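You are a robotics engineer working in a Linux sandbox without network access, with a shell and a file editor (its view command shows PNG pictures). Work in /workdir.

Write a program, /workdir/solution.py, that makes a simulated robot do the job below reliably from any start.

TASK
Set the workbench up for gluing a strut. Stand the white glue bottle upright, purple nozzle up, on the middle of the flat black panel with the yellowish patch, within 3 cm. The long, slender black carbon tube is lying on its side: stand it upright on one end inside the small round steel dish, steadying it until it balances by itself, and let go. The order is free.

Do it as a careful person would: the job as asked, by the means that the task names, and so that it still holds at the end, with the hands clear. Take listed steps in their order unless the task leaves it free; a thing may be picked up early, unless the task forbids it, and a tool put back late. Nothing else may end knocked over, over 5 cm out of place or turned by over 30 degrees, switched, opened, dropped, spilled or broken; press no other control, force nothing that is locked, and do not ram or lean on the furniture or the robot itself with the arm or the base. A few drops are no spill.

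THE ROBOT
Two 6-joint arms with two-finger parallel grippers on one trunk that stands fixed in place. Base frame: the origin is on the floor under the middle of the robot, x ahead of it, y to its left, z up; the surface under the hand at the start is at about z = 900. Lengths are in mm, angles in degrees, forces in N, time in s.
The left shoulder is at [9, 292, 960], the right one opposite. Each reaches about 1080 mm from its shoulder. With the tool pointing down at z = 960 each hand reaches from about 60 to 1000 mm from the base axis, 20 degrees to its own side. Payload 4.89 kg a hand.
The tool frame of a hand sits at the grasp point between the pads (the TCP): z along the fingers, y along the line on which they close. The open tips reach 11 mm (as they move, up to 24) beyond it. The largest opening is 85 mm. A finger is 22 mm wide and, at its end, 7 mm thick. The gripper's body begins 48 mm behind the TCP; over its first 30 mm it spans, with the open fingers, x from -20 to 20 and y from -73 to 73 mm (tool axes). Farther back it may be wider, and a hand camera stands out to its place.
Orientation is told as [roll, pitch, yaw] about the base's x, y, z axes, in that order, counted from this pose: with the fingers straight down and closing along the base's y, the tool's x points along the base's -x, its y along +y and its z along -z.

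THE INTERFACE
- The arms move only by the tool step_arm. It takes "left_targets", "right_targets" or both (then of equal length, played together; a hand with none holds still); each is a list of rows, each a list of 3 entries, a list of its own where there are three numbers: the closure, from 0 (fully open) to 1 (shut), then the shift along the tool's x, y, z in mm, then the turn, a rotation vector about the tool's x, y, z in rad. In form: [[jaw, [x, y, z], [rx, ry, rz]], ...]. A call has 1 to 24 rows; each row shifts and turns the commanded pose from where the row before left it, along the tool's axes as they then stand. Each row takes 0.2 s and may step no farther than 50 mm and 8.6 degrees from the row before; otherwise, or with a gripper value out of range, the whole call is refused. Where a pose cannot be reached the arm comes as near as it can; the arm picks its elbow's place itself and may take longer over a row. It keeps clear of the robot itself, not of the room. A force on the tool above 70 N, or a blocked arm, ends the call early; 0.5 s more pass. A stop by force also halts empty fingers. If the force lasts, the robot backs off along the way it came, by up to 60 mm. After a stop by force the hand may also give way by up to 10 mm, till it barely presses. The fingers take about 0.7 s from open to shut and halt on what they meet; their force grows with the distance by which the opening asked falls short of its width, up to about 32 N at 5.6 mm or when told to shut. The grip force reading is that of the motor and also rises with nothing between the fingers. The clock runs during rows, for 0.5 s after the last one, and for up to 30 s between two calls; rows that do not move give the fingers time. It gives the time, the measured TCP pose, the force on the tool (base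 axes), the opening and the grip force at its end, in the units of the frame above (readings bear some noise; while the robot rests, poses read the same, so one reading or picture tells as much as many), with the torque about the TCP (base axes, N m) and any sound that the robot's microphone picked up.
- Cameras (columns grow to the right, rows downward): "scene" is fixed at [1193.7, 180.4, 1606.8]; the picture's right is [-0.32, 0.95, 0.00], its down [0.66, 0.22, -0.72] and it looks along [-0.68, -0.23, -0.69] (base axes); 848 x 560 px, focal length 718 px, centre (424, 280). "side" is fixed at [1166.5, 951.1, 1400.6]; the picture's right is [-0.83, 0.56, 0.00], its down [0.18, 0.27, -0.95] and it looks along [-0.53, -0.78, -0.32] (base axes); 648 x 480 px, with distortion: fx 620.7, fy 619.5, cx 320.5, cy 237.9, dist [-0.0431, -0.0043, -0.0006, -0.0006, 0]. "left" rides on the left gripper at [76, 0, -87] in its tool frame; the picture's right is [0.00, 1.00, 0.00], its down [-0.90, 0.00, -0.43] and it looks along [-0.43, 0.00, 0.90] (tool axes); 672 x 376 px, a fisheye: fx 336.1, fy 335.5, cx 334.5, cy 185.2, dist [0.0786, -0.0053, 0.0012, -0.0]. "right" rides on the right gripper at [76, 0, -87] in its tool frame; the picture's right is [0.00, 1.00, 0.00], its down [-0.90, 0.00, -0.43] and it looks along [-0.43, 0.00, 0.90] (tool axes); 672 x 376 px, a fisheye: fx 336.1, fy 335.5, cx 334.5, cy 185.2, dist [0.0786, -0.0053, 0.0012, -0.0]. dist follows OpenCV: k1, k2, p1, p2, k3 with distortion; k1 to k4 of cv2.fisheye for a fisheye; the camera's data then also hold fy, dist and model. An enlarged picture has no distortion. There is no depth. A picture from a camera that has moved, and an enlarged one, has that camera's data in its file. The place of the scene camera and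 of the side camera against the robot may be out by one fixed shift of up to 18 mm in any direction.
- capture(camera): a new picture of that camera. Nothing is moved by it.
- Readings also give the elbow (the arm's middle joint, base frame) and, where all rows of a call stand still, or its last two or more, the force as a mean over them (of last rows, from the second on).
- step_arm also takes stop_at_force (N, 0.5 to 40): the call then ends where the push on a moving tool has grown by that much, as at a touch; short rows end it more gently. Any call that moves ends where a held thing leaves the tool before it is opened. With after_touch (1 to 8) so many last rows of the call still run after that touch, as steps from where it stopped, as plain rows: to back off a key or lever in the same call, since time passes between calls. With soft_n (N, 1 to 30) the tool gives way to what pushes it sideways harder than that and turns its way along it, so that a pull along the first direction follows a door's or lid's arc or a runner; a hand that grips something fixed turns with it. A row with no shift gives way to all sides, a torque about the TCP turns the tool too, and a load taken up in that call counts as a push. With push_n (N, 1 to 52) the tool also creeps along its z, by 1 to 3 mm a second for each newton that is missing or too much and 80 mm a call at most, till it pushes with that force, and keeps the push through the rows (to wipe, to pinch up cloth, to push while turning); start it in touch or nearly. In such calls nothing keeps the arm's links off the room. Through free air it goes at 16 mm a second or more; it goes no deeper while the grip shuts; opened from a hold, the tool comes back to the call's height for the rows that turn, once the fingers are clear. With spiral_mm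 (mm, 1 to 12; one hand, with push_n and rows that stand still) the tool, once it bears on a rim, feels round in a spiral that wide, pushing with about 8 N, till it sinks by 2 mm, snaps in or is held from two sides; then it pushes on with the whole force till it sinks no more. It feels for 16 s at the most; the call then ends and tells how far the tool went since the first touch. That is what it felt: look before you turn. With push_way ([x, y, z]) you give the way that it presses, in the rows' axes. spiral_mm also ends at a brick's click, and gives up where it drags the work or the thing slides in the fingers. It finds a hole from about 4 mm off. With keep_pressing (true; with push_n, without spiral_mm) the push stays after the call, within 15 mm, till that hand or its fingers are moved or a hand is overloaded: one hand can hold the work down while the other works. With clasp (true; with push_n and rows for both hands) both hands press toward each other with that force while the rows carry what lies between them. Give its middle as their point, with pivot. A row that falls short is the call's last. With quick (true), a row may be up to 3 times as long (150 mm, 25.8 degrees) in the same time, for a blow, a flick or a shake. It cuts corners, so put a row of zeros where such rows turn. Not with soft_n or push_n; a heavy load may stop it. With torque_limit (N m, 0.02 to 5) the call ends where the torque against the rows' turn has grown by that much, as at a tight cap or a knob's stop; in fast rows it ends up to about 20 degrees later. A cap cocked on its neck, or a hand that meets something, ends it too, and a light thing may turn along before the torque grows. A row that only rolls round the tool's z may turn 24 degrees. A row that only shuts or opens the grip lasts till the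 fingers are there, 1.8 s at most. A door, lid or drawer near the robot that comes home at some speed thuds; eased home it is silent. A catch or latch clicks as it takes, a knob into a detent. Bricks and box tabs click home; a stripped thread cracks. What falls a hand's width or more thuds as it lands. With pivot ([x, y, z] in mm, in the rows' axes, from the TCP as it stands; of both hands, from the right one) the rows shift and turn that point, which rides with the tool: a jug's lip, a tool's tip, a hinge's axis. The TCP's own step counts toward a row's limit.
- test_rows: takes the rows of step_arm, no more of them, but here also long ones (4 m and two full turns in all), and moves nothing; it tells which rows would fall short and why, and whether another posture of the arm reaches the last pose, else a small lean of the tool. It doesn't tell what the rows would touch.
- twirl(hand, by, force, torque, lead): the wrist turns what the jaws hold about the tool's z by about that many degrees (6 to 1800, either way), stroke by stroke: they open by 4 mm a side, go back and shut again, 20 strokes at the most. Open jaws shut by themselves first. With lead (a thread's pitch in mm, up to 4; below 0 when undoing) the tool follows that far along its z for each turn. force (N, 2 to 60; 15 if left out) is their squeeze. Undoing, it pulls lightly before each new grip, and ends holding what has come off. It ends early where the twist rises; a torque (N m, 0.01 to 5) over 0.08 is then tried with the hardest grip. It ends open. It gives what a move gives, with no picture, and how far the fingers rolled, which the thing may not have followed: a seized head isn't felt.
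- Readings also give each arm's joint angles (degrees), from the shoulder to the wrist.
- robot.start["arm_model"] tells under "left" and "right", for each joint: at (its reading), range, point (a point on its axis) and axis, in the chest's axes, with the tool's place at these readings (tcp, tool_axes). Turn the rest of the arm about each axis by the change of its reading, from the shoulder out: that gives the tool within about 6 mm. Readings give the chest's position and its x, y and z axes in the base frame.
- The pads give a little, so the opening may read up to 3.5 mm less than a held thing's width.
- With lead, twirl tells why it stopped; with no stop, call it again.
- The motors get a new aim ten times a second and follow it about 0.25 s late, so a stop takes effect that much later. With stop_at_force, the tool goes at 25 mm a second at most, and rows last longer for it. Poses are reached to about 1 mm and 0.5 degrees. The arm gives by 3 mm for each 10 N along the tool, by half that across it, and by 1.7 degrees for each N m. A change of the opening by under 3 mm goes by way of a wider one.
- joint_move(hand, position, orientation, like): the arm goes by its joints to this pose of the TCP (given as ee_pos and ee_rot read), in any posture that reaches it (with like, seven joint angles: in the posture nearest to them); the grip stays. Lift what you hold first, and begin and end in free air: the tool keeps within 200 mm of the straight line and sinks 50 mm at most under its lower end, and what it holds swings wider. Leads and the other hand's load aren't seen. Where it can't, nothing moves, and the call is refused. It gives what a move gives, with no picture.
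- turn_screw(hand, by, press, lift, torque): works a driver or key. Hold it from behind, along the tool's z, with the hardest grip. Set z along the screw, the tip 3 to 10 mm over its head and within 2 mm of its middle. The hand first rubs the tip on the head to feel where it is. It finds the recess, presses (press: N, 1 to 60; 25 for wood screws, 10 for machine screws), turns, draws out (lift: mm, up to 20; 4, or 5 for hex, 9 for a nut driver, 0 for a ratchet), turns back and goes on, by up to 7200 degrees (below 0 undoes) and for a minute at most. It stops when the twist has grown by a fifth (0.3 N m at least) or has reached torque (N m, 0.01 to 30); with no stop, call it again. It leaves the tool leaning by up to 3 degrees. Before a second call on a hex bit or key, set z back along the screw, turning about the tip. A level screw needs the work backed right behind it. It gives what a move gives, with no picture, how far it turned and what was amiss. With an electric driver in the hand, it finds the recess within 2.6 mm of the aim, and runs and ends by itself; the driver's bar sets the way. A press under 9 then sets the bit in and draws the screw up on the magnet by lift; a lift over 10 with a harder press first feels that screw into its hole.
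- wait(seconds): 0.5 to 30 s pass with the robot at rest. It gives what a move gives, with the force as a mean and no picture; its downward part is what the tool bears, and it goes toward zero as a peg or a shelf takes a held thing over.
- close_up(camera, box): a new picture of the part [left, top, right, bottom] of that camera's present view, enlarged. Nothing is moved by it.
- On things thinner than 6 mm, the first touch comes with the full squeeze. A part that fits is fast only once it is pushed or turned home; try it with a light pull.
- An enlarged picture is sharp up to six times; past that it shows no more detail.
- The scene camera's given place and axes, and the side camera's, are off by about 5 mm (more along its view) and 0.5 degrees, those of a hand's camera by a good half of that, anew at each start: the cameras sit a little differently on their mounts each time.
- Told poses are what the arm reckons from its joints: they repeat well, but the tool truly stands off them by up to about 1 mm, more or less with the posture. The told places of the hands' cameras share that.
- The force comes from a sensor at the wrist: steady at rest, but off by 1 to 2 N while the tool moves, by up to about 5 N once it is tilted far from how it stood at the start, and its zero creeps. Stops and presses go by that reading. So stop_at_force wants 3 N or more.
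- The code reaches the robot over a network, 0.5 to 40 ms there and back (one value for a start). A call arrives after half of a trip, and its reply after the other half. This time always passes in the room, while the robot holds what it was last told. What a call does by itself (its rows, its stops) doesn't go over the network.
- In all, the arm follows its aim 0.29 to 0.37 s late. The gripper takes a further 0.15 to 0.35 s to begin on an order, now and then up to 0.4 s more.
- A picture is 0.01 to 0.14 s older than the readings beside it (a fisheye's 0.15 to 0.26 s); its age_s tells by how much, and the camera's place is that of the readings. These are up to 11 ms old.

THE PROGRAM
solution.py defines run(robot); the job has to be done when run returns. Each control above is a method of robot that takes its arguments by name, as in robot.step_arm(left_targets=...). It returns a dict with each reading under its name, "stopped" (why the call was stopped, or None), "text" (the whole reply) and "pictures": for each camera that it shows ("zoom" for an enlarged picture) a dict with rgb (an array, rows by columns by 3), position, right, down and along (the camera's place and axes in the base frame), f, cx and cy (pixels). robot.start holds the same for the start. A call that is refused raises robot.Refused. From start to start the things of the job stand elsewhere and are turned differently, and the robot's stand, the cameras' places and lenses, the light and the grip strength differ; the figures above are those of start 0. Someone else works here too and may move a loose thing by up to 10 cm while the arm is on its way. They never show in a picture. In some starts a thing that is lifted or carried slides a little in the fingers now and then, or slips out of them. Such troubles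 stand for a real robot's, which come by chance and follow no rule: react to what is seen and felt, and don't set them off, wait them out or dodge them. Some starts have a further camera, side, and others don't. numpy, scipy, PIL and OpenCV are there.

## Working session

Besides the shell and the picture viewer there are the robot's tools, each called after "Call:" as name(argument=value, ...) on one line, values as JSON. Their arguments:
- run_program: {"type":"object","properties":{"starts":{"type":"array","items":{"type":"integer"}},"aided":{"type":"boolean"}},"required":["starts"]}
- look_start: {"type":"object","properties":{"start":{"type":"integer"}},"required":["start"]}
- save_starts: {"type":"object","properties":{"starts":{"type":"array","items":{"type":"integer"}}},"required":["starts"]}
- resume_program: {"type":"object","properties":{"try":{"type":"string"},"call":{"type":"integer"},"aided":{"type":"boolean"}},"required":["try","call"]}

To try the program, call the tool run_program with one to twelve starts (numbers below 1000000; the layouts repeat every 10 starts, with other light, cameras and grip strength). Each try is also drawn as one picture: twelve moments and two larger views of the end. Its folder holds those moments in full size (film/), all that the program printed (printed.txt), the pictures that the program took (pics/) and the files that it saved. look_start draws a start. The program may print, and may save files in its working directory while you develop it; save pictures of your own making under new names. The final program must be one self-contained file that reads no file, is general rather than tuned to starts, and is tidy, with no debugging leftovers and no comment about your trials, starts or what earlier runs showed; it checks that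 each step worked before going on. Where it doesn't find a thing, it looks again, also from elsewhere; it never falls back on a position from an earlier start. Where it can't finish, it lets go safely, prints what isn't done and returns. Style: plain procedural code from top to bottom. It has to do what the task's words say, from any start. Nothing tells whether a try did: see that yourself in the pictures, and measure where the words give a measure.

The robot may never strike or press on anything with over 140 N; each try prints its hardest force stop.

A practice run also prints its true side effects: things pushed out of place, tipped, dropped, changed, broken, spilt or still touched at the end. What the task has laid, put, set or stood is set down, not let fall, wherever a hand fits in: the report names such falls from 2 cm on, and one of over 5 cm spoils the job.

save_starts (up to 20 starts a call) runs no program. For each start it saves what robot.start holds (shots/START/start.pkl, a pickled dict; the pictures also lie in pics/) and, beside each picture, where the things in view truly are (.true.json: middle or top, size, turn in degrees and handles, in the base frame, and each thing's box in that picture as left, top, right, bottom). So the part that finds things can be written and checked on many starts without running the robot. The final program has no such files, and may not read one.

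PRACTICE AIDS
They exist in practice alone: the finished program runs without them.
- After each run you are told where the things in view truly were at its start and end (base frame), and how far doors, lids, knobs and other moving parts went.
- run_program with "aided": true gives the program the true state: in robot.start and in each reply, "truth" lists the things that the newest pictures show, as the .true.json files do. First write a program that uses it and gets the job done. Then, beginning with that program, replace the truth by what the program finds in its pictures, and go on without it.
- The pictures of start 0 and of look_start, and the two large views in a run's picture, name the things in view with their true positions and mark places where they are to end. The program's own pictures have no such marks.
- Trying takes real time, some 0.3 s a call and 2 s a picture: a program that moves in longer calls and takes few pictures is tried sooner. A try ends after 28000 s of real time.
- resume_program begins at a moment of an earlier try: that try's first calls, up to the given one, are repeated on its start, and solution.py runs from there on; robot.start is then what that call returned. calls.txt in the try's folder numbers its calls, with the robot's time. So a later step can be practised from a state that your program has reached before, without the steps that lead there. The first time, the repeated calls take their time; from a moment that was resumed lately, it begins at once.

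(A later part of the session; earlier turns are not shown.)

View /workdir/dev/m1.png

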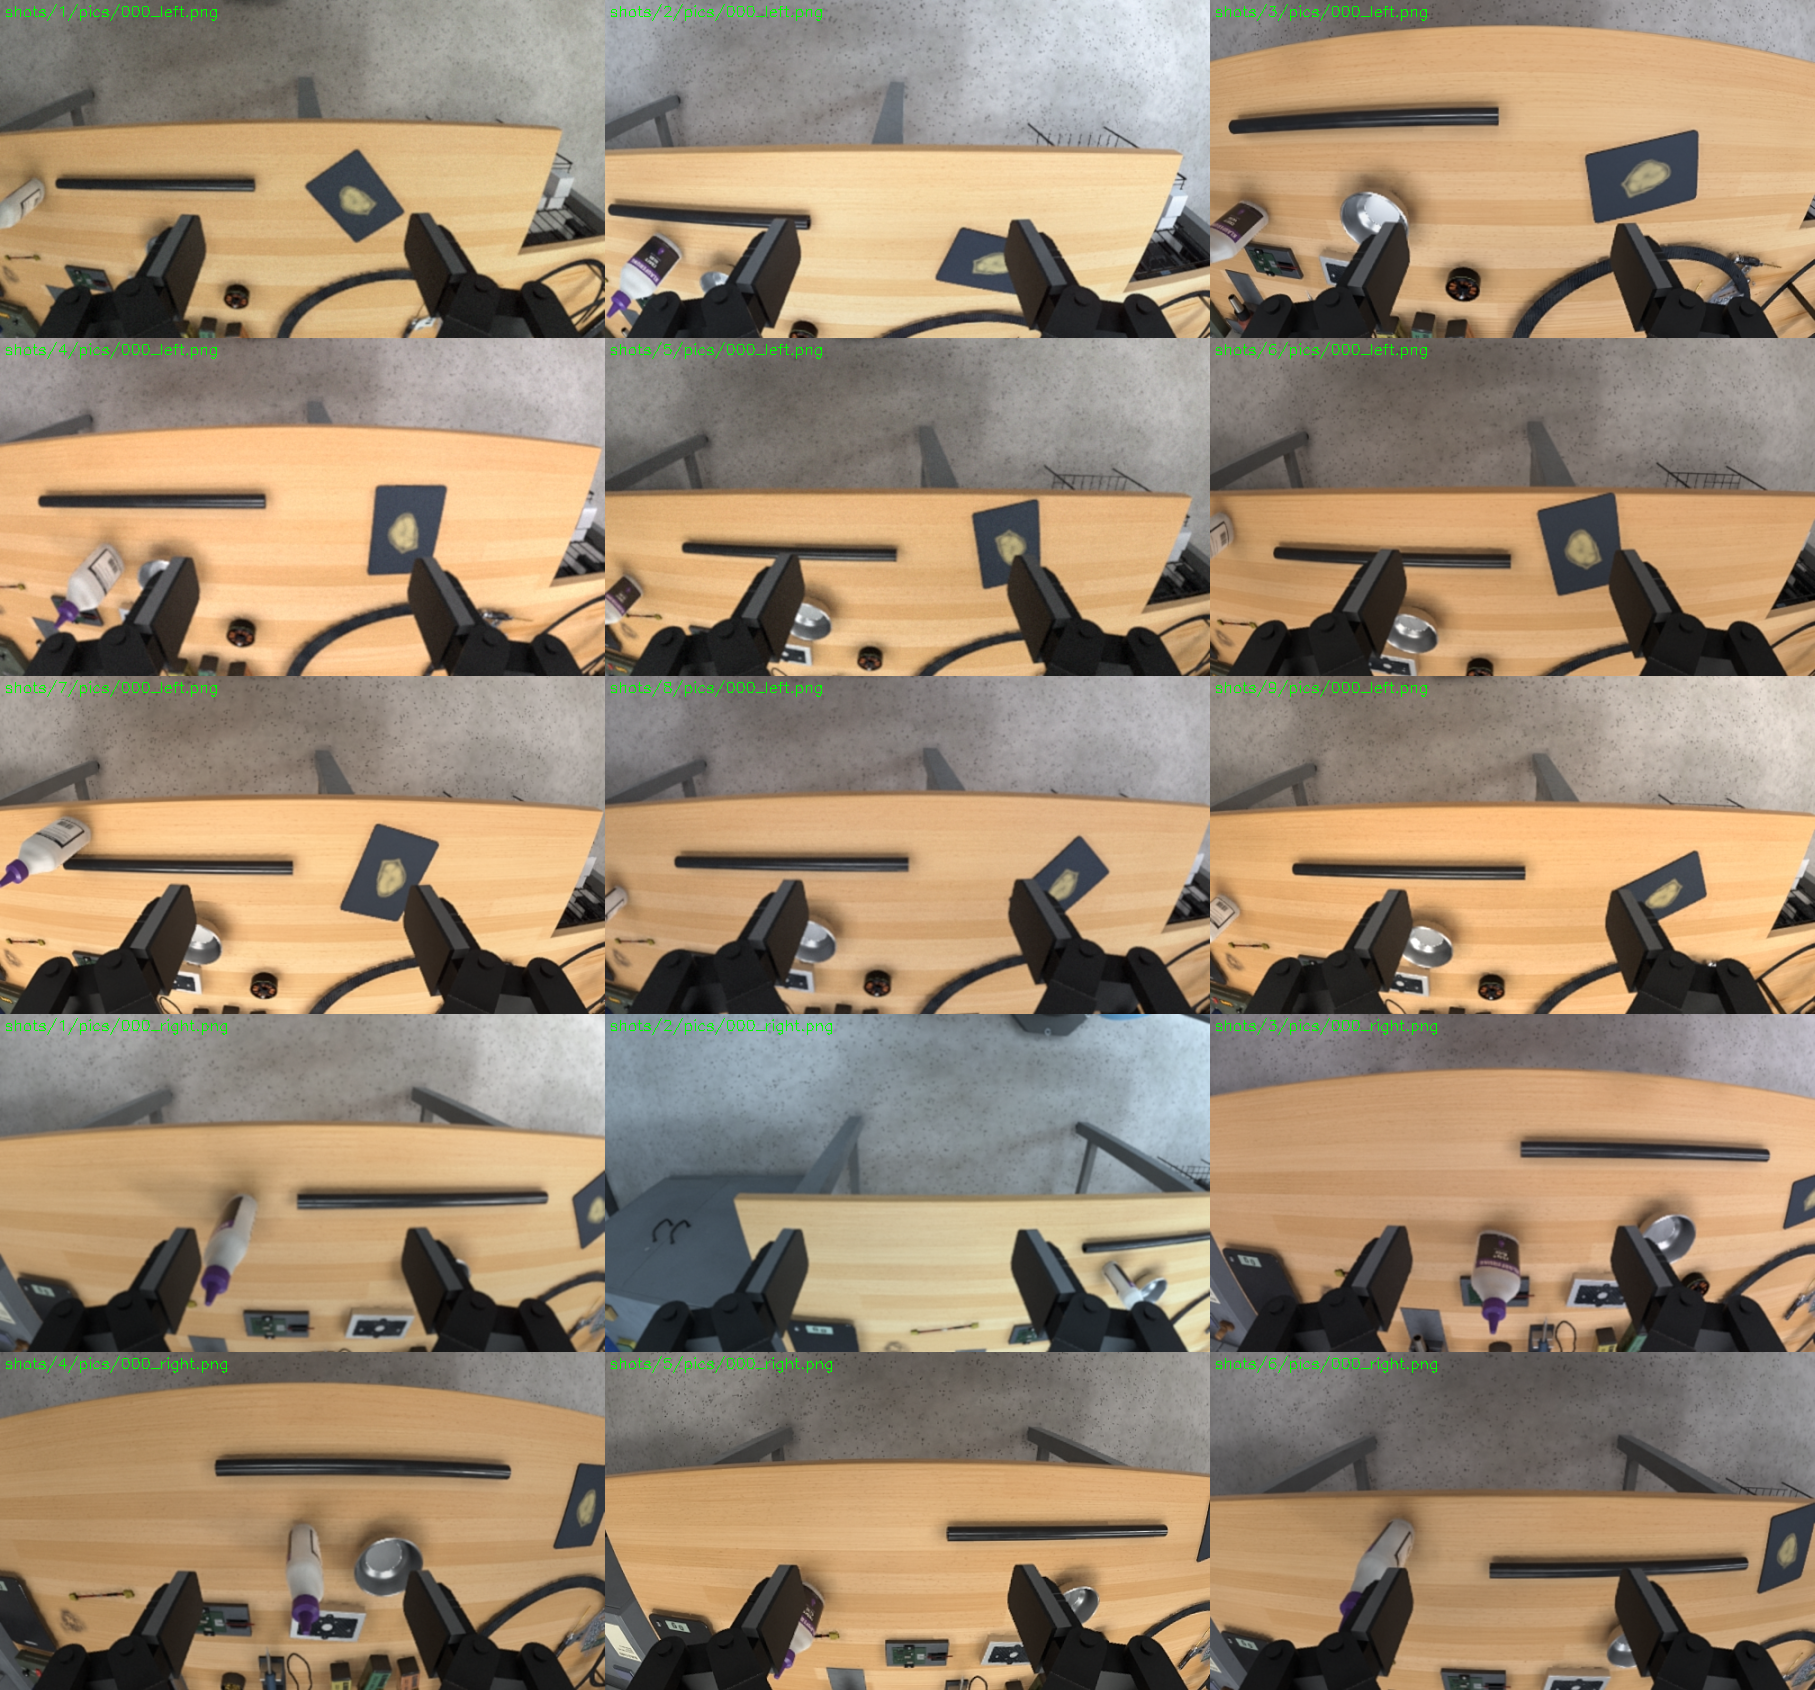

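```bash
cd /workdir; cat > dev/lib0.py <<'E'
import numpy as np, cv2, pickle
from scipy.spatial.transform import Rotation as Rot
DOWN=np.diag([-1.,1.,-1.])
S={}
def rot(axis,deg): 
    return cv2.Rodrigues(np.asarray(axis,float)*np.radians(deg))[0]
def rpy(r,p,y): return rot([0,0,1],y)@rot([0,1,0],p)@rot([1,0,0],r)@DOWN
def rotvec(R): return Rot.from_matrix(R).as_rotvec()
def pose(h):
    r=S['last']; return np.array(r[h+'_ee_pos']),rpy(*r[h+'_ee_rot'])
def fk(h,q):
    m=S['model'][h]; R=np.eye(3); t=np.zeros(3); pts=[];axs=[]
    for i in range(7):
        a=np.array(m['axis'][i]);p=np.array(m['point'][i])
        pts.append(R@p+t);axs.append(R@a)
        if i==2: continue
        Q=rot(a/np.linalg.norm(a),q[i]-m['at'][i])
        t=t+R@(p-Q@p);R=R@Q
    c=S['chest']
    return R@np.array(m['tcp'])+t+c,R@np.array(m['tool_axes']).T,np.array(pts)+c,np.array(axs)
def ik(h,p,R,q):
    q=np.array(q,float)
    for it in range(40):
        P,Q,pts,axs=fk(h,q)
        e=np.r_[p-P,200*rotvec(R@Q.T)]
        if np.linalg.norm(e)<0.5: return q
        J=np.vstack([np.cross(axs,P-pts).T,200*axs.T])
        d=J.T@np.linalg.solve(J@J.T+25*np.eye(6),e)
        q+=np.degrees(d)*min(1,0.3/np.abs(d).max())
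    return None
def init(robot):
    S['robot']=robot;S['last']=robot.start;S['model']=robot.start.get('arm_model');S['chest']=np.array(robot.start['chest position'])
    S['jaw']={'left':0.,'right':0.}
def rows_to(p0,R0,p1,R1,jaw,step=45,turn=8):
    rv=rotvec(R0.T@R1)
    n=int(max(1,np.ceil(np.linalg.norm(p1-p0)/step),np.ceil(np.degrees(np.linalg.norm(rv))/turn)))
    out=[];R=R0
    for i in range(n):
        out.append([jaw,(R.T@(p1-p0)/n).tolist(),(rv/n).tolist()])
        R=R@cv2.Rodrigues(rv/n)[0]
    return out
def send(h,rows,**kw):
    for i in range(0,len(rows),24):
        r=S['robot'].step_arm(**{h+'_targets':rows[i:i+24]},**kw);S['last']=r
        if r['stopped']: print('STOP',r['stopped']);break
    return r
def move(h,p,R=None,step=45,turn=8,**kw):
    p0,R0=pose(h)
    if R is None:R=R0
    r=send(h,rows_to(p0,R0,np.array(p,float),R,S['jaw'][h],step,turn),**kw)
    p1,R1=pose(h)
    print(h,'move',np.round(p,1),'err',np.round(p1-p,1),round(np.degrees(np.linalg.norm(rotvec(R.T@R1))),2),'F',r[h+'_wrist_force'],'M',r[h+'_moment'],'w',r[h+'_grip_width'],'t',r['time_s'],list(r['pictures']))
    return r
def grip(h,j,n=1):
    S['jaw'][h]=j
    r=send(h,[[j,[0,0,0],[0,0,0]]]*n)
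    print(h,'grip',j,r[h+'_grip_width'],r[h+'_grasp_force'],r[h+'_wrist_force'],r[h+'_moment'],r['time_s'])
    return r
def truth(cam='scene'):
    r=S['robot'].capture(camera=cam)
    t=r['truth']
    return {x['name']:x for x in t}
E
cat > dev/k.py <<'E'
exec(open('dev/lib0.py').read())
class Rb: pass
rb=Rb();rb.start=pickle.load(open('shots/0/start.pkl','rb'));init(rb)
np.set_printoptions(precision=1,suppress=True)
for h in('left','right'):
    q=rb.start[h+'_joint angles'];print(fk(h,q)[:2])
h='right';q0=rb.start[h+'_joint angles']
def path(h,q,ps):
    p0,R0=fk(h,q)[:2]
    for p1,R1 in ps:
        p1=np.array(p1,float);rv=rotvec(R0.T@R1)
        for s in np.linspace(0,1,12)[1:]:
            q=ik(h,p0+(p1-p0)*s,R0@cv2.Rodrigues(rv*s)[0],q)
            if q is None: print('fail',p1,s);return
        print(p1,q,fk(h,q)[2][3:].round().tolist());p0,R0=p1,R1
path(h,q0,[((603,-50,925),rpy(0,0,90)),((603,-50,1150),rpy(0,0,90)),((650,-50,1200),rpy(0,-90,45)),((790,30,1110),rpy(0,-90,45)),((690,-70,1110),rpy(0,-90,45)),((690,-70,1110),rpy(0,-90,65))])
for y in (0,50,100,150,200):
    for z in (1035,1100,1150):
        xs=[x for x in range(500,950,10) if ik(h,np.array([x,y,z]),rpy(0,0,30),q0) is not None]
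        print(y,z,max(xs),end=' | ')
    print()
E
python3 dev/k.py
```

```text
(array([ 460.2,  116.6, 1176.5]), array([[-1.,  0., -0.],
       [ 0.,  1.,  0.],
       [ 0.,  0., -1.]]))
(array([ 498. , -258.1, 1214.3]), array([[-1., -0.,  0.],
       [-0.,  1.,  0.],
       [-0.,  0., -1.]]))
[603. -50. 925.] [ 22.5  26.7   0.   89.4 116.1  90.  -67.5] [[234.0, -340.0, 1340.0], [559.0, -206.0, 1167.0], [511.0, -88.0, 1167.0], [603.0, -50.0, 1067.0]]
[ 603.  -50. 1150.] [ 22.5  21.1   0.   63.8  84.8  90.  -67.5] [[199.0, -355.0, 1357.0], [559.0, -206.0, 1392.0], [511.0, -88.0, 1392.0], [603.0, -50.0, 1292.0]]
[ 650.  -50. 1200.] [  8.6  20.5   0.  110.7 221.2  53.6  -0. ] [[206.0, -391.0, 1358.0], [498.0, -347.0, 1100.0], [479.0, -221.0, 1100.0], [550.0, -150.0, 1200.0]]
[ 790.   30. 1110.] [ 14.1  45.8   0.   83.2 219.   59.1  -0. ] [[354.0, -339.0, 1256.0], [650.0, -264.0, 1010.0], [619.0, -141.0, 1010.0], [689.0, -70.0, 1110.0]]
[ 690.  -70. 1110.] [  5.5  32.8   0.  108.8 231.6  50.5  -0. ] [[289.0, -391.0, 1317.0], [531.0, -367.0, 1010.0], [519.0, -241.0, 1010.0], [589.0, -170.0, 1110.0]]
[ 690.  -70. 1110.] [ -0.4  37.6   0.   99.4 227.   24.6  -0. ] [[320.0, -415.0, 1297.0], [587.0, -417.0, 1010.0], [588.0, -290.0, 1010.0], [630.0, -199.0, 1110.0]]
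0 1035 810 | 0 1100 780 | 0 1150 740 | 
50 1035 780 | 50 1100 740 | 50 1150 710 | 
100 1035 750 | 100 1100 710 | 100 1150 670 | 
150 1035 700 | 150 1100 660 | 150 1150 620 | 
200 1035 660 | 200 1100 610 | 200 1150 570 | 
```

```bash
cd /workdir; cat > dev/e1.py <<'E'
def run(robot):
    init(robot)
    print(robot.start['truth'])
    T=truth()
    b=T['glue bottle']['box']
    for n in ('glue bottle','steel dish'):
        b=T[n]['box']
        r=robot.close_up(camera='scene',box=[b[0]-10,b[1]-10,b[2]+10,b[3]+10])
        print({k:(v if k!='rgb' else v.shape) for k,v in r['pictures']['zoom'].items()})
    B=np.array(T['glue bottle']['centre']);D=np.array(T['steel dish']['centre']);U=np.array(T['carbon tube']['centre'])
    r=move('left',[560,330,1330],rpy(0,15,0))
    print(r['text'])
    robot.capture(camera='left')
    move('right',[560,-250,1330],rpy(0,15,0))
    robot.capture(camera='right')
    move('right',[B[0]-100,B[1],1150],rpy(0,0,0))
    robot.capture(camera='right')
    move('right',[B[0],B[1],1130],rpy(0,0,0))
    robot.capture(camera='right')
    move('right',[B[0],B[1],1042])
    robot.capture(camera='right')
    grip('right',1.0)
    robot.capture(camera='right')
    b=T['glue bottle']['box']
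    robot.close_up(camera='scene',box=[b[0]-40,b[1]-40,b[2]+40,b[3]+10])
    move('right',[B[0],B[1],1100],step=20)
    print(truth()['glue bottle'])
    move('right',[U[0]+65,100,1100],rpy(0,0,30),step=30)
    print(truth()['glue bottle'])
    move('right',[U[0]+65,100,1055],step=20)
    r=move('right',[U[0]+65,100,1030],step=2,stop_at_force=4)
    print(r['text'])
    print(truth()['glue bottle'])
    grip('right',0.)
    move('right',[U[0]+65,100,1130])
    print(truth()['glue bottle'])
    move('right',[U[0],U[1]-50,1130],rpy(0,0,90))
    move('right',[U[0],U[1],1000],rpy(0,0,90))
    robot.capture(camera='right')
    grip('right',0.4)
    move('right',[U[0],U[1],940])
    r=move('right',[U[0],U[1],910],step=1.5,stop_at_force=4)
    p,R=pose('right')
    move('right',p+[0,0,4])
    grip('right',1.0)
    robot.capture(camera='right')
    print(truth()['carbon tube'])
    move('right',[U[0],U[1],1150],step=25)
    print(truth()['carbon tube'])
    move('right',[U[0]+30,U[1]-50,1200],rpy(0,-90,45),turn=5)
    print(truth()['carbon tube'])
    robot.capture(camera='right')
    move('right',[D[0],D[1],1180],rpy(0,-90,45),turn=5)
    move('right',[D[0],D[1],1125],rpy(0,-90,45),step=15)
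    print(truth()['carbon tube'])
    move('right',[D[0],D[1],1095],rpy(0,-90,45),step=1,stop_at_force=3)
    print(truth()['carbon tube'])
    grip('right',0.68,3)
    print(truth()['carbon tube'])
    grip('right',0.,3)
    print(truth()['carbon tube'])
    p,R=pose('right')
    move('right',p-R[:,2]*100,step=20)
    print(truth()['carbon tube'])
    robot.capture(camera='side')
E
cat dev/lib0.py dev/e1.py > solution.py
```

```text
(no output)
```

Call:
run_program(starts=[0], aided=true)

```text
start 0: the program crashed; ended at 0 s after 1 calls; force stops 0; side effects: none; picture: runs/002_start0/film.png
truly, at the start (base frame, mm): glue bottle middle [619.0, -366.0, 987.0], turned 172.0 degrees; carbon panel middle [700.0, 272.0, 902.0], turned -7.0 degrees; carbon tube middle [603.0, -50.0, 911.0], turned -90.0 degrees; steel dish middle [740.0, -20.0, 921.0], turned -90.0 degrees
truly, at the end (base frame, mm): glue bottle middle [619.0, -366.0, 987.0], turned 172.0 degrees; carbon panel middle [700.0, 272.0, 902.0], turned -7.0 degrees; carbon tube middle [603.0, -50.0, 911.0], turned -90.0 degrees; steel dish middle [740.0, -20.0, 921.0], turned -90.0 degrees
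[{'name': 'glue bottle', 'centre': [619.0, -366.0, 987.0], 'size': [66.0, 42.0, 175.0], 'yaw': 172.0, 'tilt': 0, 'foot_top_z': [900.0, 1075.0]}, {'name': 'carbon panel', 'centre': [700.0, 272.0, 902.0], 'size': [160.0, 110.0, 4.0], 'yaw': -7.0, 'tilt': 0, 'foot_top_z': [900.0, 904.0]}, {'name': 'carbon tube', 'centre': [603.0, -50.0, 911.0], 'size': [400.0, 22.0, 22.0], 'yaw': -90.0, 'tilt': 15, 'foot_top_z': [897.0, 924.0]}, {'name': 'steel dish', 'centre': [740.0, -20.0, 921.0], 'size': [100.0, 98.0, 41.0], 'yaw': -90.0, 'tilt': 0, 'foot_top_z': [900.0, 941.0]}]
Traceback (most recent call last):
  File "solution.py", line 67, in run
    b=T['glue bottle']['box']
      ~~~~~~~~~~~~~~~~^^^^^^^
KeyError: 'box'
```

```bash
cd /workdir; python3 - <<'E'
s=open('dev/e1.py').read()
s=s.replace("    T=truth()\n","    T=truth()\n    T['glue bottle']['box']=[148, 182, 207, 300];T['steel dish']['box']=[343, 363, 431, 441]\n")
open('dev/e1.py','w').write(s)
E
cat dev/lib0.py dev/e1.py > solution.py
```

```text
(no output)
```

Call:
run_program(starts=[0], aided=true)

```text
start 0: the program ran to its end; ended at 57 s after 53 calls; force stops 0; side effects: glue tipped; picture: runs/003_start0/film.png
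truly, at the start (base frame, mm): glue bottle middle [619.0, -366.0, 987.0], turned 172.0 degrees; carbon panel middle [700.0, 272.0, 902.0], turned -7.0 degrees; carbon tube middle [603.0, -50.0, 911.0], turned -90.0 degrees; steel dish middle [740.0, -20.0, 921.0], turned -90.0 degrees
truly, at the end (base frame, mm): glue bottle middle [607.0, -467.0, 921.0], turned 173.0 degrees; carbon panel middle [700.0, 272.0, 902.0], turned -7.0 degrees; carbon tube middle [751.0, -11.0, 1107.0], turned -159.0 degrees; steel dish middle [740.0, -20.0, 921.0], turned -90.0 degrees; outer jig screw middle [866.0, -136.0, 924.0], turned to 0.0 degrees (shut 0.0, open 612.0); carbon motor plate middle [870.0, -100.0, 921.0], turned -97.0 degrees; near jig screw middle [874.0, -64.0, 924.0], turned to 0.0 degrees (shut 0.0, open 612.0); assembly jig middle [870.0, -100.0, 910.0], turned -97.0 degrees; short red lead middle [870.0, -253.0, 916.0], turned -90.0 degrees; brushless motor middle [870.0, 90.0, 923.0], turned -90.0 degrees; clamped circuit board middle [870.0, -290.0, 909.0], turned -90.0 degrees; soldering iron middle [992.0, -200.0, 938.0], turned 180.0 degrees; battery pack middle [1025.0, 0.0, 925.0], turned -8.0 degrees; battery pack middle [1045.0, -65.0, 925.0], turned 4.0 degrees; iron rest top [1025.0, -200.0, 930.0], turned -90.0 degrees; battery pack middle [1040.0, 75.0, 925.0], turned 11.0 degrees
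truly, parts that move: shrink sleeve slides from -12 (shut) to 76 (open) mm: -0 at the start, -0 to -0 on the way, -0 at the end; near jig screw turns from 0 (shut) to 612 (open) degrees: 0 at the start, 0 to 0 on the way, 0 at the end; outer jig screw turns from 0 (shut) to 612 (open) degrees: 0 at the start, 0 to 0 on the way, 0 at the end
e row's line, as far along as the tool got
right move [603. -50. 910.] err [ 0.4 -0.3 10.5] 0.0 F [-0.8, -0.1, 0.3] M [0.02, -0.11, 0.02] w 51.2 t 34.0 []
right move [603.4 -50.3 924.5] err [-0.1  0.   0. ] 0.0 F [-0.2, 0.1, -0.5] M [0.0, -0.03, 0.0] w 51.2 t 34.8 []
right grip 1.0 21.6 32.0 [-0.6, -0.3, -0.5] [0.09, -0.09, -0.01] 36.2
{'name': 'carbon tube', 'centre': [603.0, -50.0, 911.0], 'size': [400.0, 22.0, 22.0], 'yaw': -90.0, 'tilt': 14, 'foot_top_z': [897.0, 924.0]}
right move [ 603.  -50. 1150.] err [-0.5  0.1  0.5] 0.1 F [0.0, 0.1, -1.1] M [-0.03, -0.01, -0.01] w 21.6 t 38.9 []
{'name': 'carbon tube', 'centre': [602.0, -50.0, 1137.0], 'size': [400.0, 22.0, 22.0], 'yaw': -90.0, 'tilt': 10, 'foot_top_z': [1125.0, 1150.0]}
right move [ 633. -100. 1200.] err [-0.4 -0.5 -0.4] 0.28 F [-0.8, -0.1, -1.5] M [0.23, -0.22, -0.15] w 21.6 t 43.5 []
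{'name': 'carbon tube', 'centre': [643.0, -91.0, 1200.0], 'size': [400.0, 22.0, 22.0], 'yaw': 140.0, 'tilt': 90, 'foot_top_z': [1000.0, 1400.0]}
right move [ 740.  -20. 1180.] err [-0.1  0.9  0.2] 0.14 F [-0.7, -1.1, 0.2] M [0.06, -0.06, -0.05] w 21.6 t 45.0 []
right move [ 740.  -20. 1125.] err [ 0.2 -0.6  0.3] 0.32 F [-0.5, -1.1, -0.7] M [0.15, -0.16, -0.02] w 21.6 t 46.4 []
{'name': 'carbon tube', 'centre': [750.0, -11.0, 1126.0], 'size': [400.0, 22.0, 22.0], 'yaw': 9.0, 'tilt': 90, 'foot_top_z': [926.0, 1326.0]}
STOP stopped in row 22 (right hand): the force on the tool changed by as much as was asked; the commanded pose now lies on the row's line, as far along as the tool got
right move [ 740.  -20. 1095.] err [ 0.1 -1.  11.3] 0.28 F [-0.6, -1.2, 1.1] M [0.12, -0.14, -0.05] w 21.6 t 51.4 []
{'name': 'carbon tube', 'centre': [750.0, -11.0, 1107.0], 'size': [400.0, 22.0, 22.0], 'yaw': 9.0, 'tilt': 90, 'foot_top_z': [907.0, 1307.0]}
right grip 0.68 27.6 0.0 [-0.5, -1.2, -0.3] [0.16, -0.16, -0.02] 52.8
{'name': 'carbon tube', 'centre': [751.0, -11.0, 1107.0], 'size': [400.0, 22.0, 22.0], 'yaw': 0.0, 'tilt': 90, 'foot_top_z': [907.0, 1307.0]}
right grip 0.0 85.3 0.0 [-0.6, -1.1, -0.2] [0.15, -0.15, -0.05] 54.8
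{'name': 'carbon tube', 'centre': [751.0, -11.0, 1107.0], 'size': [400.0, 22.0, 22.0], 'yaw': -159.0, 'tilt': 90, 'foot_top_z': [907.0, 1307.0]}
right move [ 669.9  -91.2 1106.1] err [-0.   0.3  0.9] 0.02 F [-0.5, -0.3, -0.2] M [0.16, -0.13, -0.13] w 85.3 t 56.5 []
{'name': 'carbon tube', 'centre': [751.0, -11.0, 1107.0], 'size': [400.0, 22.0, 22.0], 'yaw': -159.0, 'tilt': 90, 'foot_top_z': [907.0, 1307.0]}
```

```bash
cd /workdir; ls runs/003_start0 runs/003_start0/pics | head -80; head -c 7000 runs/003_start0/printed.txt | cut -c1-330 | grep -v "^left_\|^chest"
```

```text
runs/003_start0:
calls.txt
film
film.png
pics
printed.txt
solution.py

runs/003_start0/pics:
000_left.json
000_left.png
000_right.json
000_right.png
000_scene.json
000_scene.png
000_side.json
000_side.png
001_scene.json
001_scene.png
002_zoom.json
002_zoom.png
003_zoom.json
003_zoom.png
005_left.json
005_left.png
007_right.json
007_right.png
010_right.json
010_right.png
012_right.json
012_right.png
014_right.json
014_right.png
016_right.json
016_right.png
017_zoom.json
017_zoom.png
020_scene.json
020_scene.png
022_scene.json
022_scene.png
026_scene.json
026_scene.png
029_scene.json
029_scene.png
032_right.json
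032_right.png
040_right.json
040_right.png
041_scene.json
041_scene.png
043_scene.json
043_scene.png
045_scene.json
045_scene.png
046_right.json
046_right.png
049_scene.json
049_scene.png
051_scene.json
051_scene.png
053_scene.json
053_scene.png
055_scene.json
055_scene.png
057_scene.json
057_scene.png
058_side.json
058_side.png
[{'name': 'glue bottle', 'centre': [619.0, -366.0, 987.0], 'size': [66.0, 42.0, 175.0], 'yaw': 172.0, 'tilt': 0, 'foot_top_z': [900.0, 1075.0]}, {'name': 'carbon panel', 'centre': [700.0, 272.0, 902.0], 'size': [160.0, 110.0, 4.0], 'yaw': -7.0, 'tilt': 0, 'foot_top_z': [900.0, 904.0]}, {'name': 'carbon tube', 'centre': [603.0, -
{'position': array([1193.7,  180.4, 1606.8]), 'right': array([-0.3155,  0.9489,  0.    ]), 'down': array([ 0.6586,  0.2189, -0.72  ]), 'along': array([-0.6832, -0.2271, -0.694 ]), 'f': 2912.7, 'cx': 1424.3, 'cy': 438.3, 'age_s': 0.031, 'rgb': (560, 848, 3)}
{'position': array([1193.7,  180.4, 1606.8]), 'right': array([-0.3155,  0.9489,  0.    ]), 'down': array([ 0.6586,  0.2189, -0.72  ]), 'along': array([-0.6832, -0.2271, -0.694 ]), 'f': 4101.6, 'cx': 635.4, 'cy': -417.1, 'age_s': 0.051, 'rgb': (560, 848, 3)}
left move [ 560  330 1330] err [ 0.2  0.4 -0.6] 0.2 F [0.1, -0.2, 0.5] M [0.02, 0.0, 0.0] w 85.3 t 2.3 []
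time_s: 2.3
right_ee_pos: [498.0, -257.9, 1213.3]
right_ee_rot: [0.0, 0.0, 0.0]
right_wrist_force: [0.2, 0.1, -0.2]
right_moment: [-0.01, 0.02, 0.01]
right_grip_width: 85.3
right_grasp_force: 0.1
right_joint angles: [3.6, -5.2, 0.0, 84.6, 79.4, 90.0, 3.6]
right_elbow: [21.0, -415.0, 1383.2]
left joints allow a turn about the tool's z of: [170.0, -180.0]
right move [ 560 -250 1330] err [-0.1 -0.2  0.1] 0.14 F [-0.4, 0.4, 0.0] M [-0.07, -0.04, 0.02] w 85.3 t 3.8 []
right move [ 519. -366. 1150.] err [-0.2  0.9  0.5] 0.25 F [-0.3, 0.4, 0.2] M [-0.05, -0.04, 0.02] w 85.3 t 5.5 []
right move [ 619. -366. 1130.] err [ 0.2 -0.3 -0.5] 0.17 F [-0.3, 0.0, -0.4] M [-0.01, -0.04, 0.01] w 85.3 t 6.7 []
right move [ 619. -366. 1042.] err [ 0.7 -0.6  0.1] 0.14 F [0.3, -0.4, 0.2] M [0.06, 0.04, 0.01] w 85.3 t 7.7 []
right grip 1.0 29.1 31.7 [0.0, -0.4, 0.3] [0.03, 0.01, 0.0] 9.4
right move [ 619. -366. 1100.] err [-0.3 -0.1  0. ] 0.1 F [0.2, -0.3, -0.4] M [0.06, 0.04, -0.01] w 0.8 t 10.6 []
{'name': 'glue bottle', 'centre': [619.0, -365.0, 988.0], 'size': [66.0, 42.0, 175.0], 'yaw': 170.0, 'tilt': 2, 'foot_top_z': [900.0, 1076.0]}
STOP stopped in row 2 (right hand): the held thing left the tool; the commanded pose is now the measured one
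right move [ 668.  100. 1100.] err [ -48.1 -457.8   -0.8] 29.3 F [-0.8, -1.1, -0.2] M [0.11, -0.1, 0.01] w 0.0 t 11.5 []
{'name': 'glue bottle', 'centre': [619.0, -363.0, 988.0], 'size': [66.0, 42.0, 175.0], 'yaw': 170.0, 'tilt': 0, 'foot_top_z': [900.0, 1075.0]}
right move [ 668.  100. 1055.] err [-0.1 -1.9 -0.9] 0.33 F [-0.4, -0.6, 0.1] M [0.08, -0.07, 0.02] w 0.0 t 17.0 []
right move [ 668.  100. 1030.] err [ 0.6 -0.3 -0.6] 0.14 F [-0.2, 0.1, 0.1] M [-0.03, -0.01, 0.03] w 0.0 t 20.2 []
time_s: 20.2
right_ee_pos: [668.6, 99.7, 1029.4]
right_ee_rot: [0.0, 0.0, 0.6]
right_wrist_force: [-0.2, 0.1, 0.1]
right_moment: [-0.03, -0.01, 0.03]
right_grip_width: 0.0
right_grasp_force: 26.6
right_joint angles: [30.8, 44.4, 0.0, 44.5, 88.9, 90.0, 30.2]
right_elbow: [311.8, -261.9, 1264.1]
right joints allow a turn about the tool's z of: [140.0, -200.0]
{'name': 'glue bottle', 'centre': [619.0, -363.0, 987.0], 'size': [66.0, 42.0, 175.0], 'yaw': 170.0, 'tilt': 0, 'foot_top_z': [900.0, 1075.0]}
right grip 0.0 85.3 0.1 [0.0, -0.6, 0.5] [0.09, 0.0, 0.02] 22.0
right move [ 668.  100. 1130.] err [-0.2 -0.2  0.7] 0.1 F [-1.3, -0.3, 0.3] M [0.04, -0.18, -0.02] w 85.3 t 23.3 []
{'name': 'glue bottle', 'centre': [619.0, -363.0, 987.0], 'size': [66.0, 42.0, 175.0], 'yaw': 170.0, 'tilt': 0, 'foot_top_z': [900.0, 1075.0]}
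right move [ 603. -100. 1130.] err [-0.5  0.5  0.1] 0.14 F [-0.7, 0.3, 0.5] M [-0.02, -0.09, 0.0] w 85.3 t 26.3 []
right move [ 603.  -50. 1000.] err [-0.5 -0.3 -0.1] 0.14 F [-0.9, -0.7, 0.5] M [0.11, -0.14, 0.01] w 85.3 t 27.7 []
right grip 0.4 51.2 0.1 [-0.5, -0.7, 0.9] [0.09, -0.06, 0.02] 29.0
right move [603. -50. 940.] err [ 0.3 -0.4  0.3] 0.0 F [-0.2, -0.2, -0.3] M [0.03, -0.02, 0.01] w 51.2 t 30.0 []
STOP stopped in row 17 (right hand): the force on the tool changed by as much as was asked; the commanded pose now lies on the row's line, as far along as the tool got
right move [603. -50. 910.] err [ 0.4 -0.3 10.5] 0.0 F [-0.8, -0.1, 0.3] M [0.02, -0.11, 0.02] w 51.2 t 34.0 []
right move [603.4 -50.3 924.5] err [-0.1  0.   0. ] 0.0 F [-0.2, 0.1, -0.5] M [0.0, -0.03, 0.0] w 51.2 t 34.8 []
right grip 1.0 21.6 32.0 [-0.6, -0.3, -0.5] [0.09, -0.09, -0.01] 36.2
{'name': 'carbon tube', 'centre': [603.0, -50.0, 911.0], 'size': [400.0, 22.0, 22.0], 'yaw': -90.0, 'tilt': 14, 'foot_top_z': [897.0, 924.0]}
right move [ 603.  -50. 1150.] err [-0.5  0.1  0.5] 0.1 F [0.0, 0.1, -1.1] M [-0.03, -0.01, -0.01] w 21.6 t 38.9 []
{'name': 'carbon tube', 'centre': [602.0, -50.0, 1137.0], 'size': [400.0, 22.0, 22.0], 'yaw': -90.0, 'tilt': 10, 'foot_top_z': [1125.0, 1150.0]}
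right move [ 633. -100. 1200.] err [-0.4 -0.5 -0.4] 0.28 F [-0.8, -0.1, -1.5] M [0.23, -0.22, -0.15] w 21.6 t 43.5 []
{'name': 'carbon tube', 'centre': [643.0, -91.0, 1200.0], 'size': [400.0, 22.0, 22.0], 'yaw': 140.0, 'tilt': 90, 'foot_top_z': [1000.0, 1400.0]}
right move [ 740.  -20. 1180.] err [-0.1  0.9  0.2] 0.14 F [-0.7, -1.1, 0.2] M [0.06, -0.06, -0.05] w 21.6 t 45.0 []
right move [ 740.  -20. 1125.] err [ 0.2 -0.6  0.3] 0.32 F [-0.5, -1.1, -0.7] M [0.15, -0.16, -0.02] w 21.6 t 46.4 []
{'name': 'carbon tube', 'centre': [750.0, -11.0, 1126.0], 'size': [400.0, 22.0, 22.0], 'yaw': 9.0, 'tilt': 90, 'foot_top_z': [926.0, 1326.0]}
STOP stopped in row 22 (right hand): the force on the tool changed by as much as was asked; the commanded pose now lies on the row's line, as far along as the tool got
right move [ 740.  -20. 1095.] err [ 0.1 -1.  11.3] 0.28 F [-0.6, -1.2, 1.1] M [0.12, -0.14, -0.05] w 21.6 t 51.4 []
{'name': 'carbon tube', 'centre': [750.0, -11.0, 1107.0], 'size': [400.0, 22.0, 22.0], 'yaw': 9.0, 'tilt': 90, 'foot_top_z': [907.0, 1307.0]}
right grip 0.68 27.6 0.0 [-0.5, -1.2, -0.3] [0.16, -0.16, -0.02] 52.8
{'name': 'carbon tube', 'centre': [751.0, -11.0, 1107.0], 'size': [400.0
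```

View /workdir/runs/003_start0/film.png

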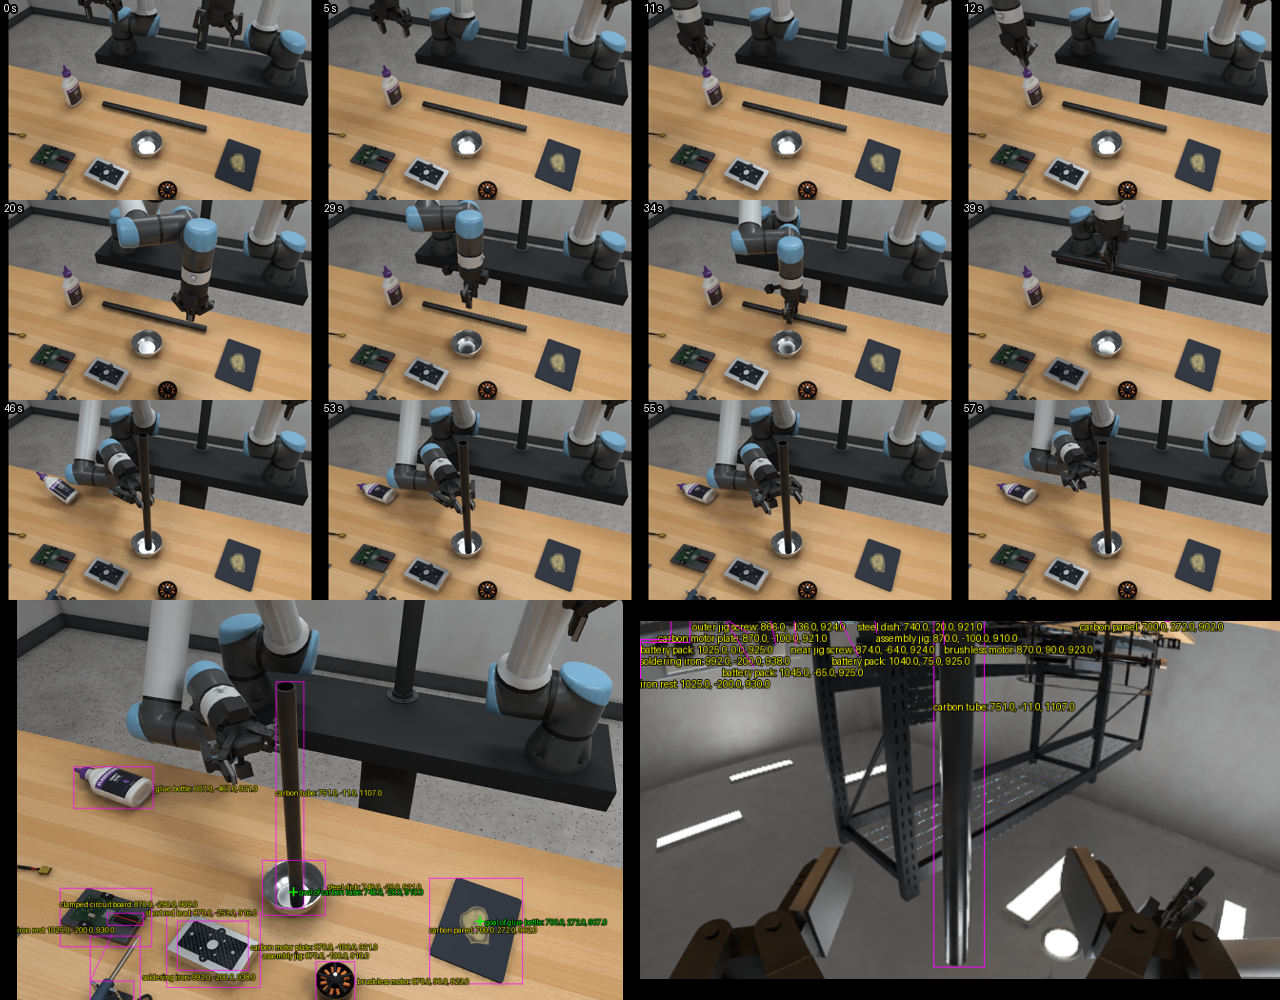

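View /workdir/dev/m1.png

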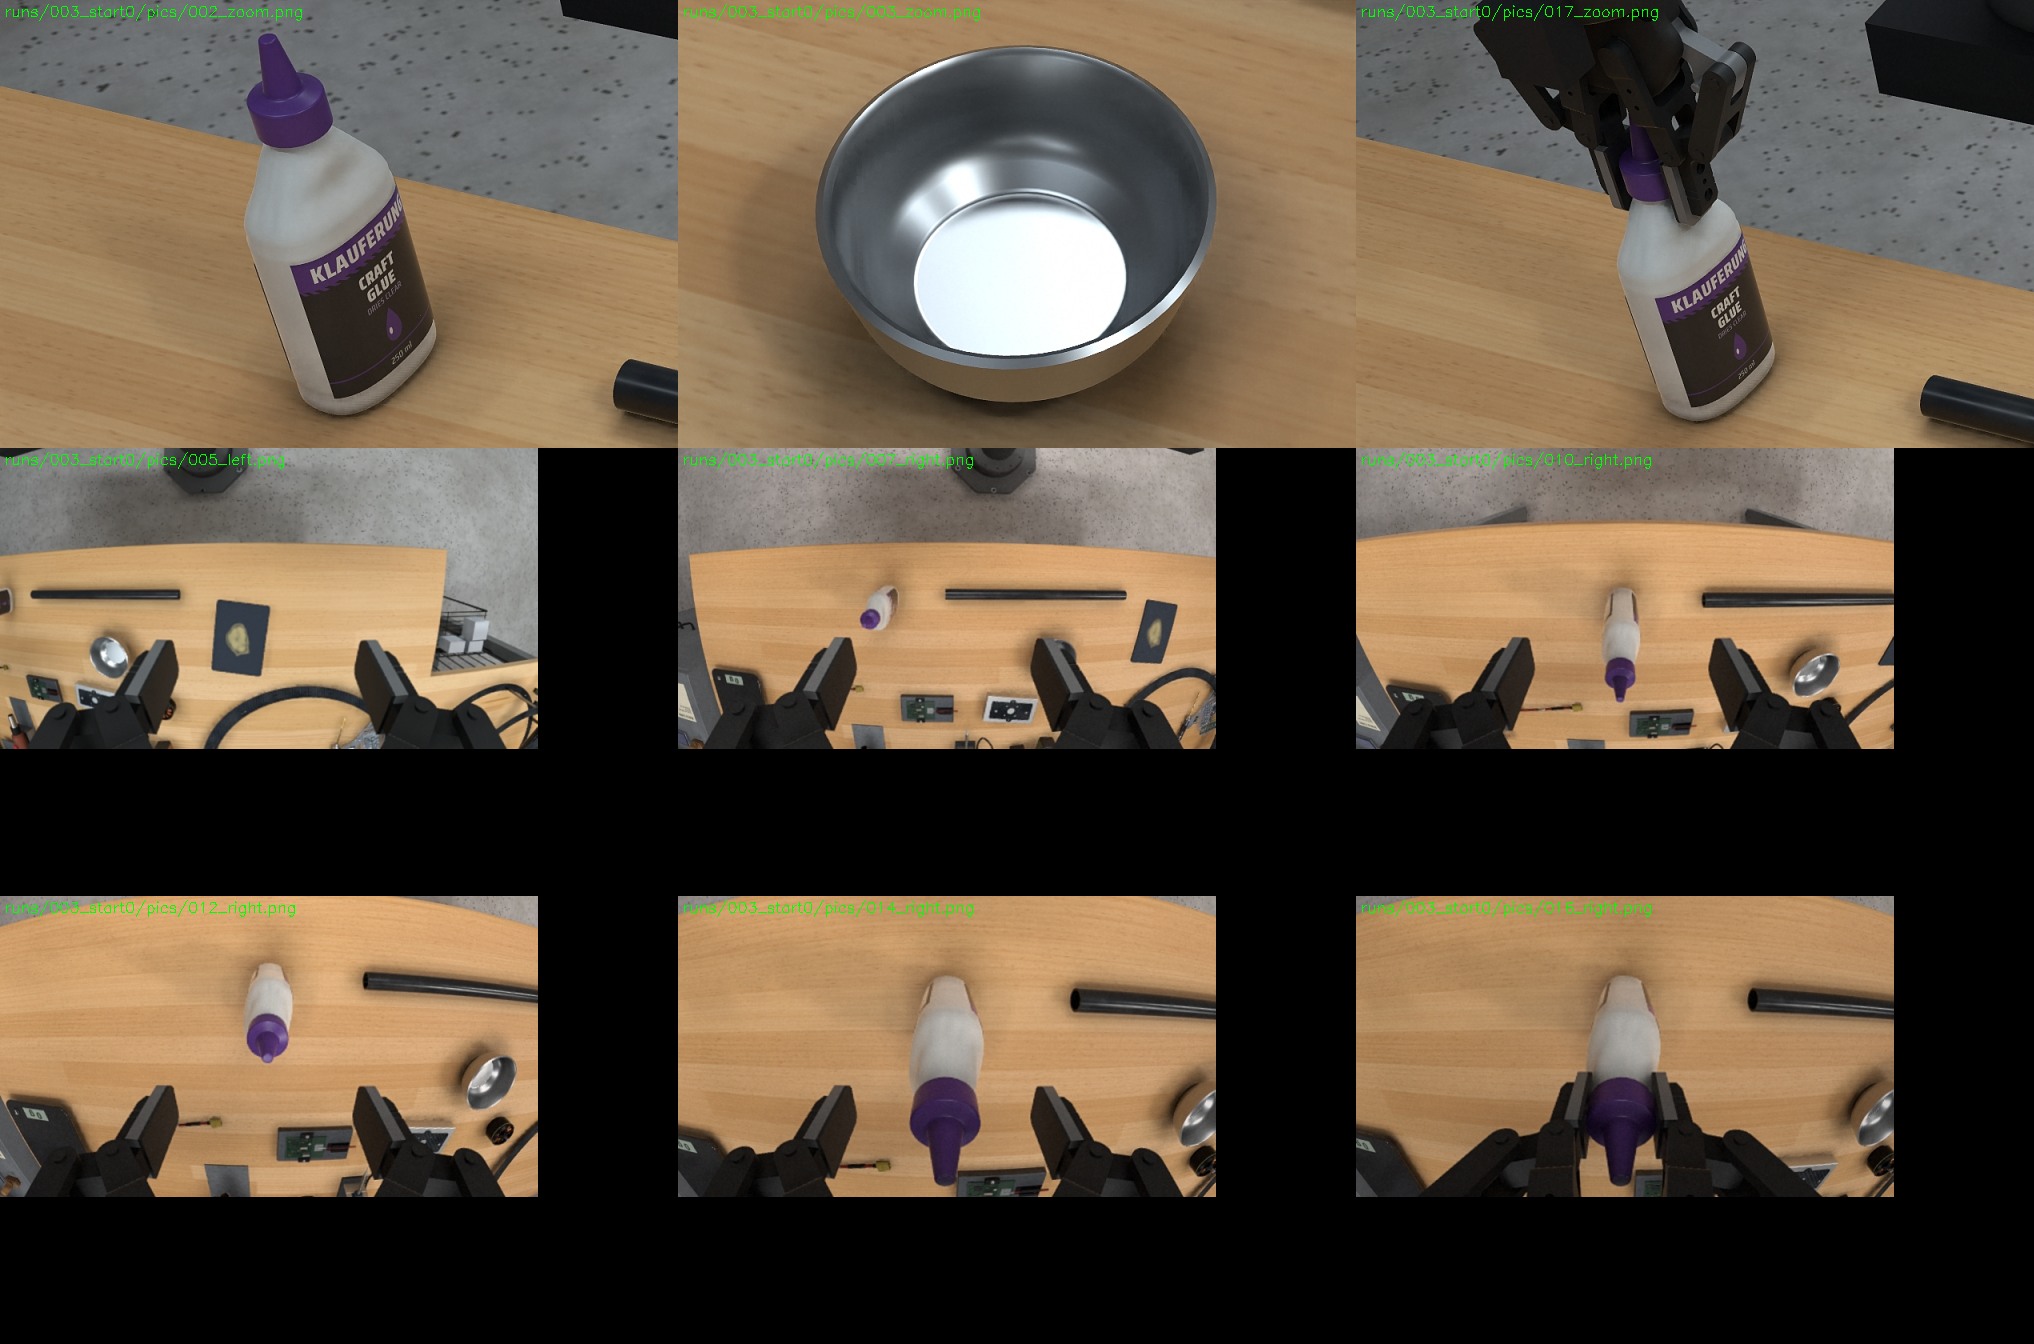

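```bash
cd /workdir; cat > dev/e2.py <<'E'
def run(robot):
    init(robot)
    T=truth()
    B=np.array(T['glue bottle']['centre']);yaw=(T['glue bottle']['yaw']+90)%180-90
    move('right',[B[0],B[1],1150],rpy(0,0,yaw))
    move('left',[520,-60,1060],rpy(0,-75,-70))
    r=robot.capture(camera='left')
    robot.close_up(camera='left',box=[200,0,470,300])
    for z in (1080,1070,1062,1057,1052,1047,1042,1037):
        move('right',[B[0],B[1],z],rpy(0,0,yaw))
        grip('right',1.0)
        r=move('right',[B[0],B[1],z+12],step=4)
        print('   z',z,truth()['glue bottle'])
        move('right',[B[0],B[1],z],step=4)
        grip('right',0.3)
        B=np.array(truth()['glue bottle']['centre'])
E
cat dev/lib0.py dev/e2.py > solution.py
```

```text
(no output)
```

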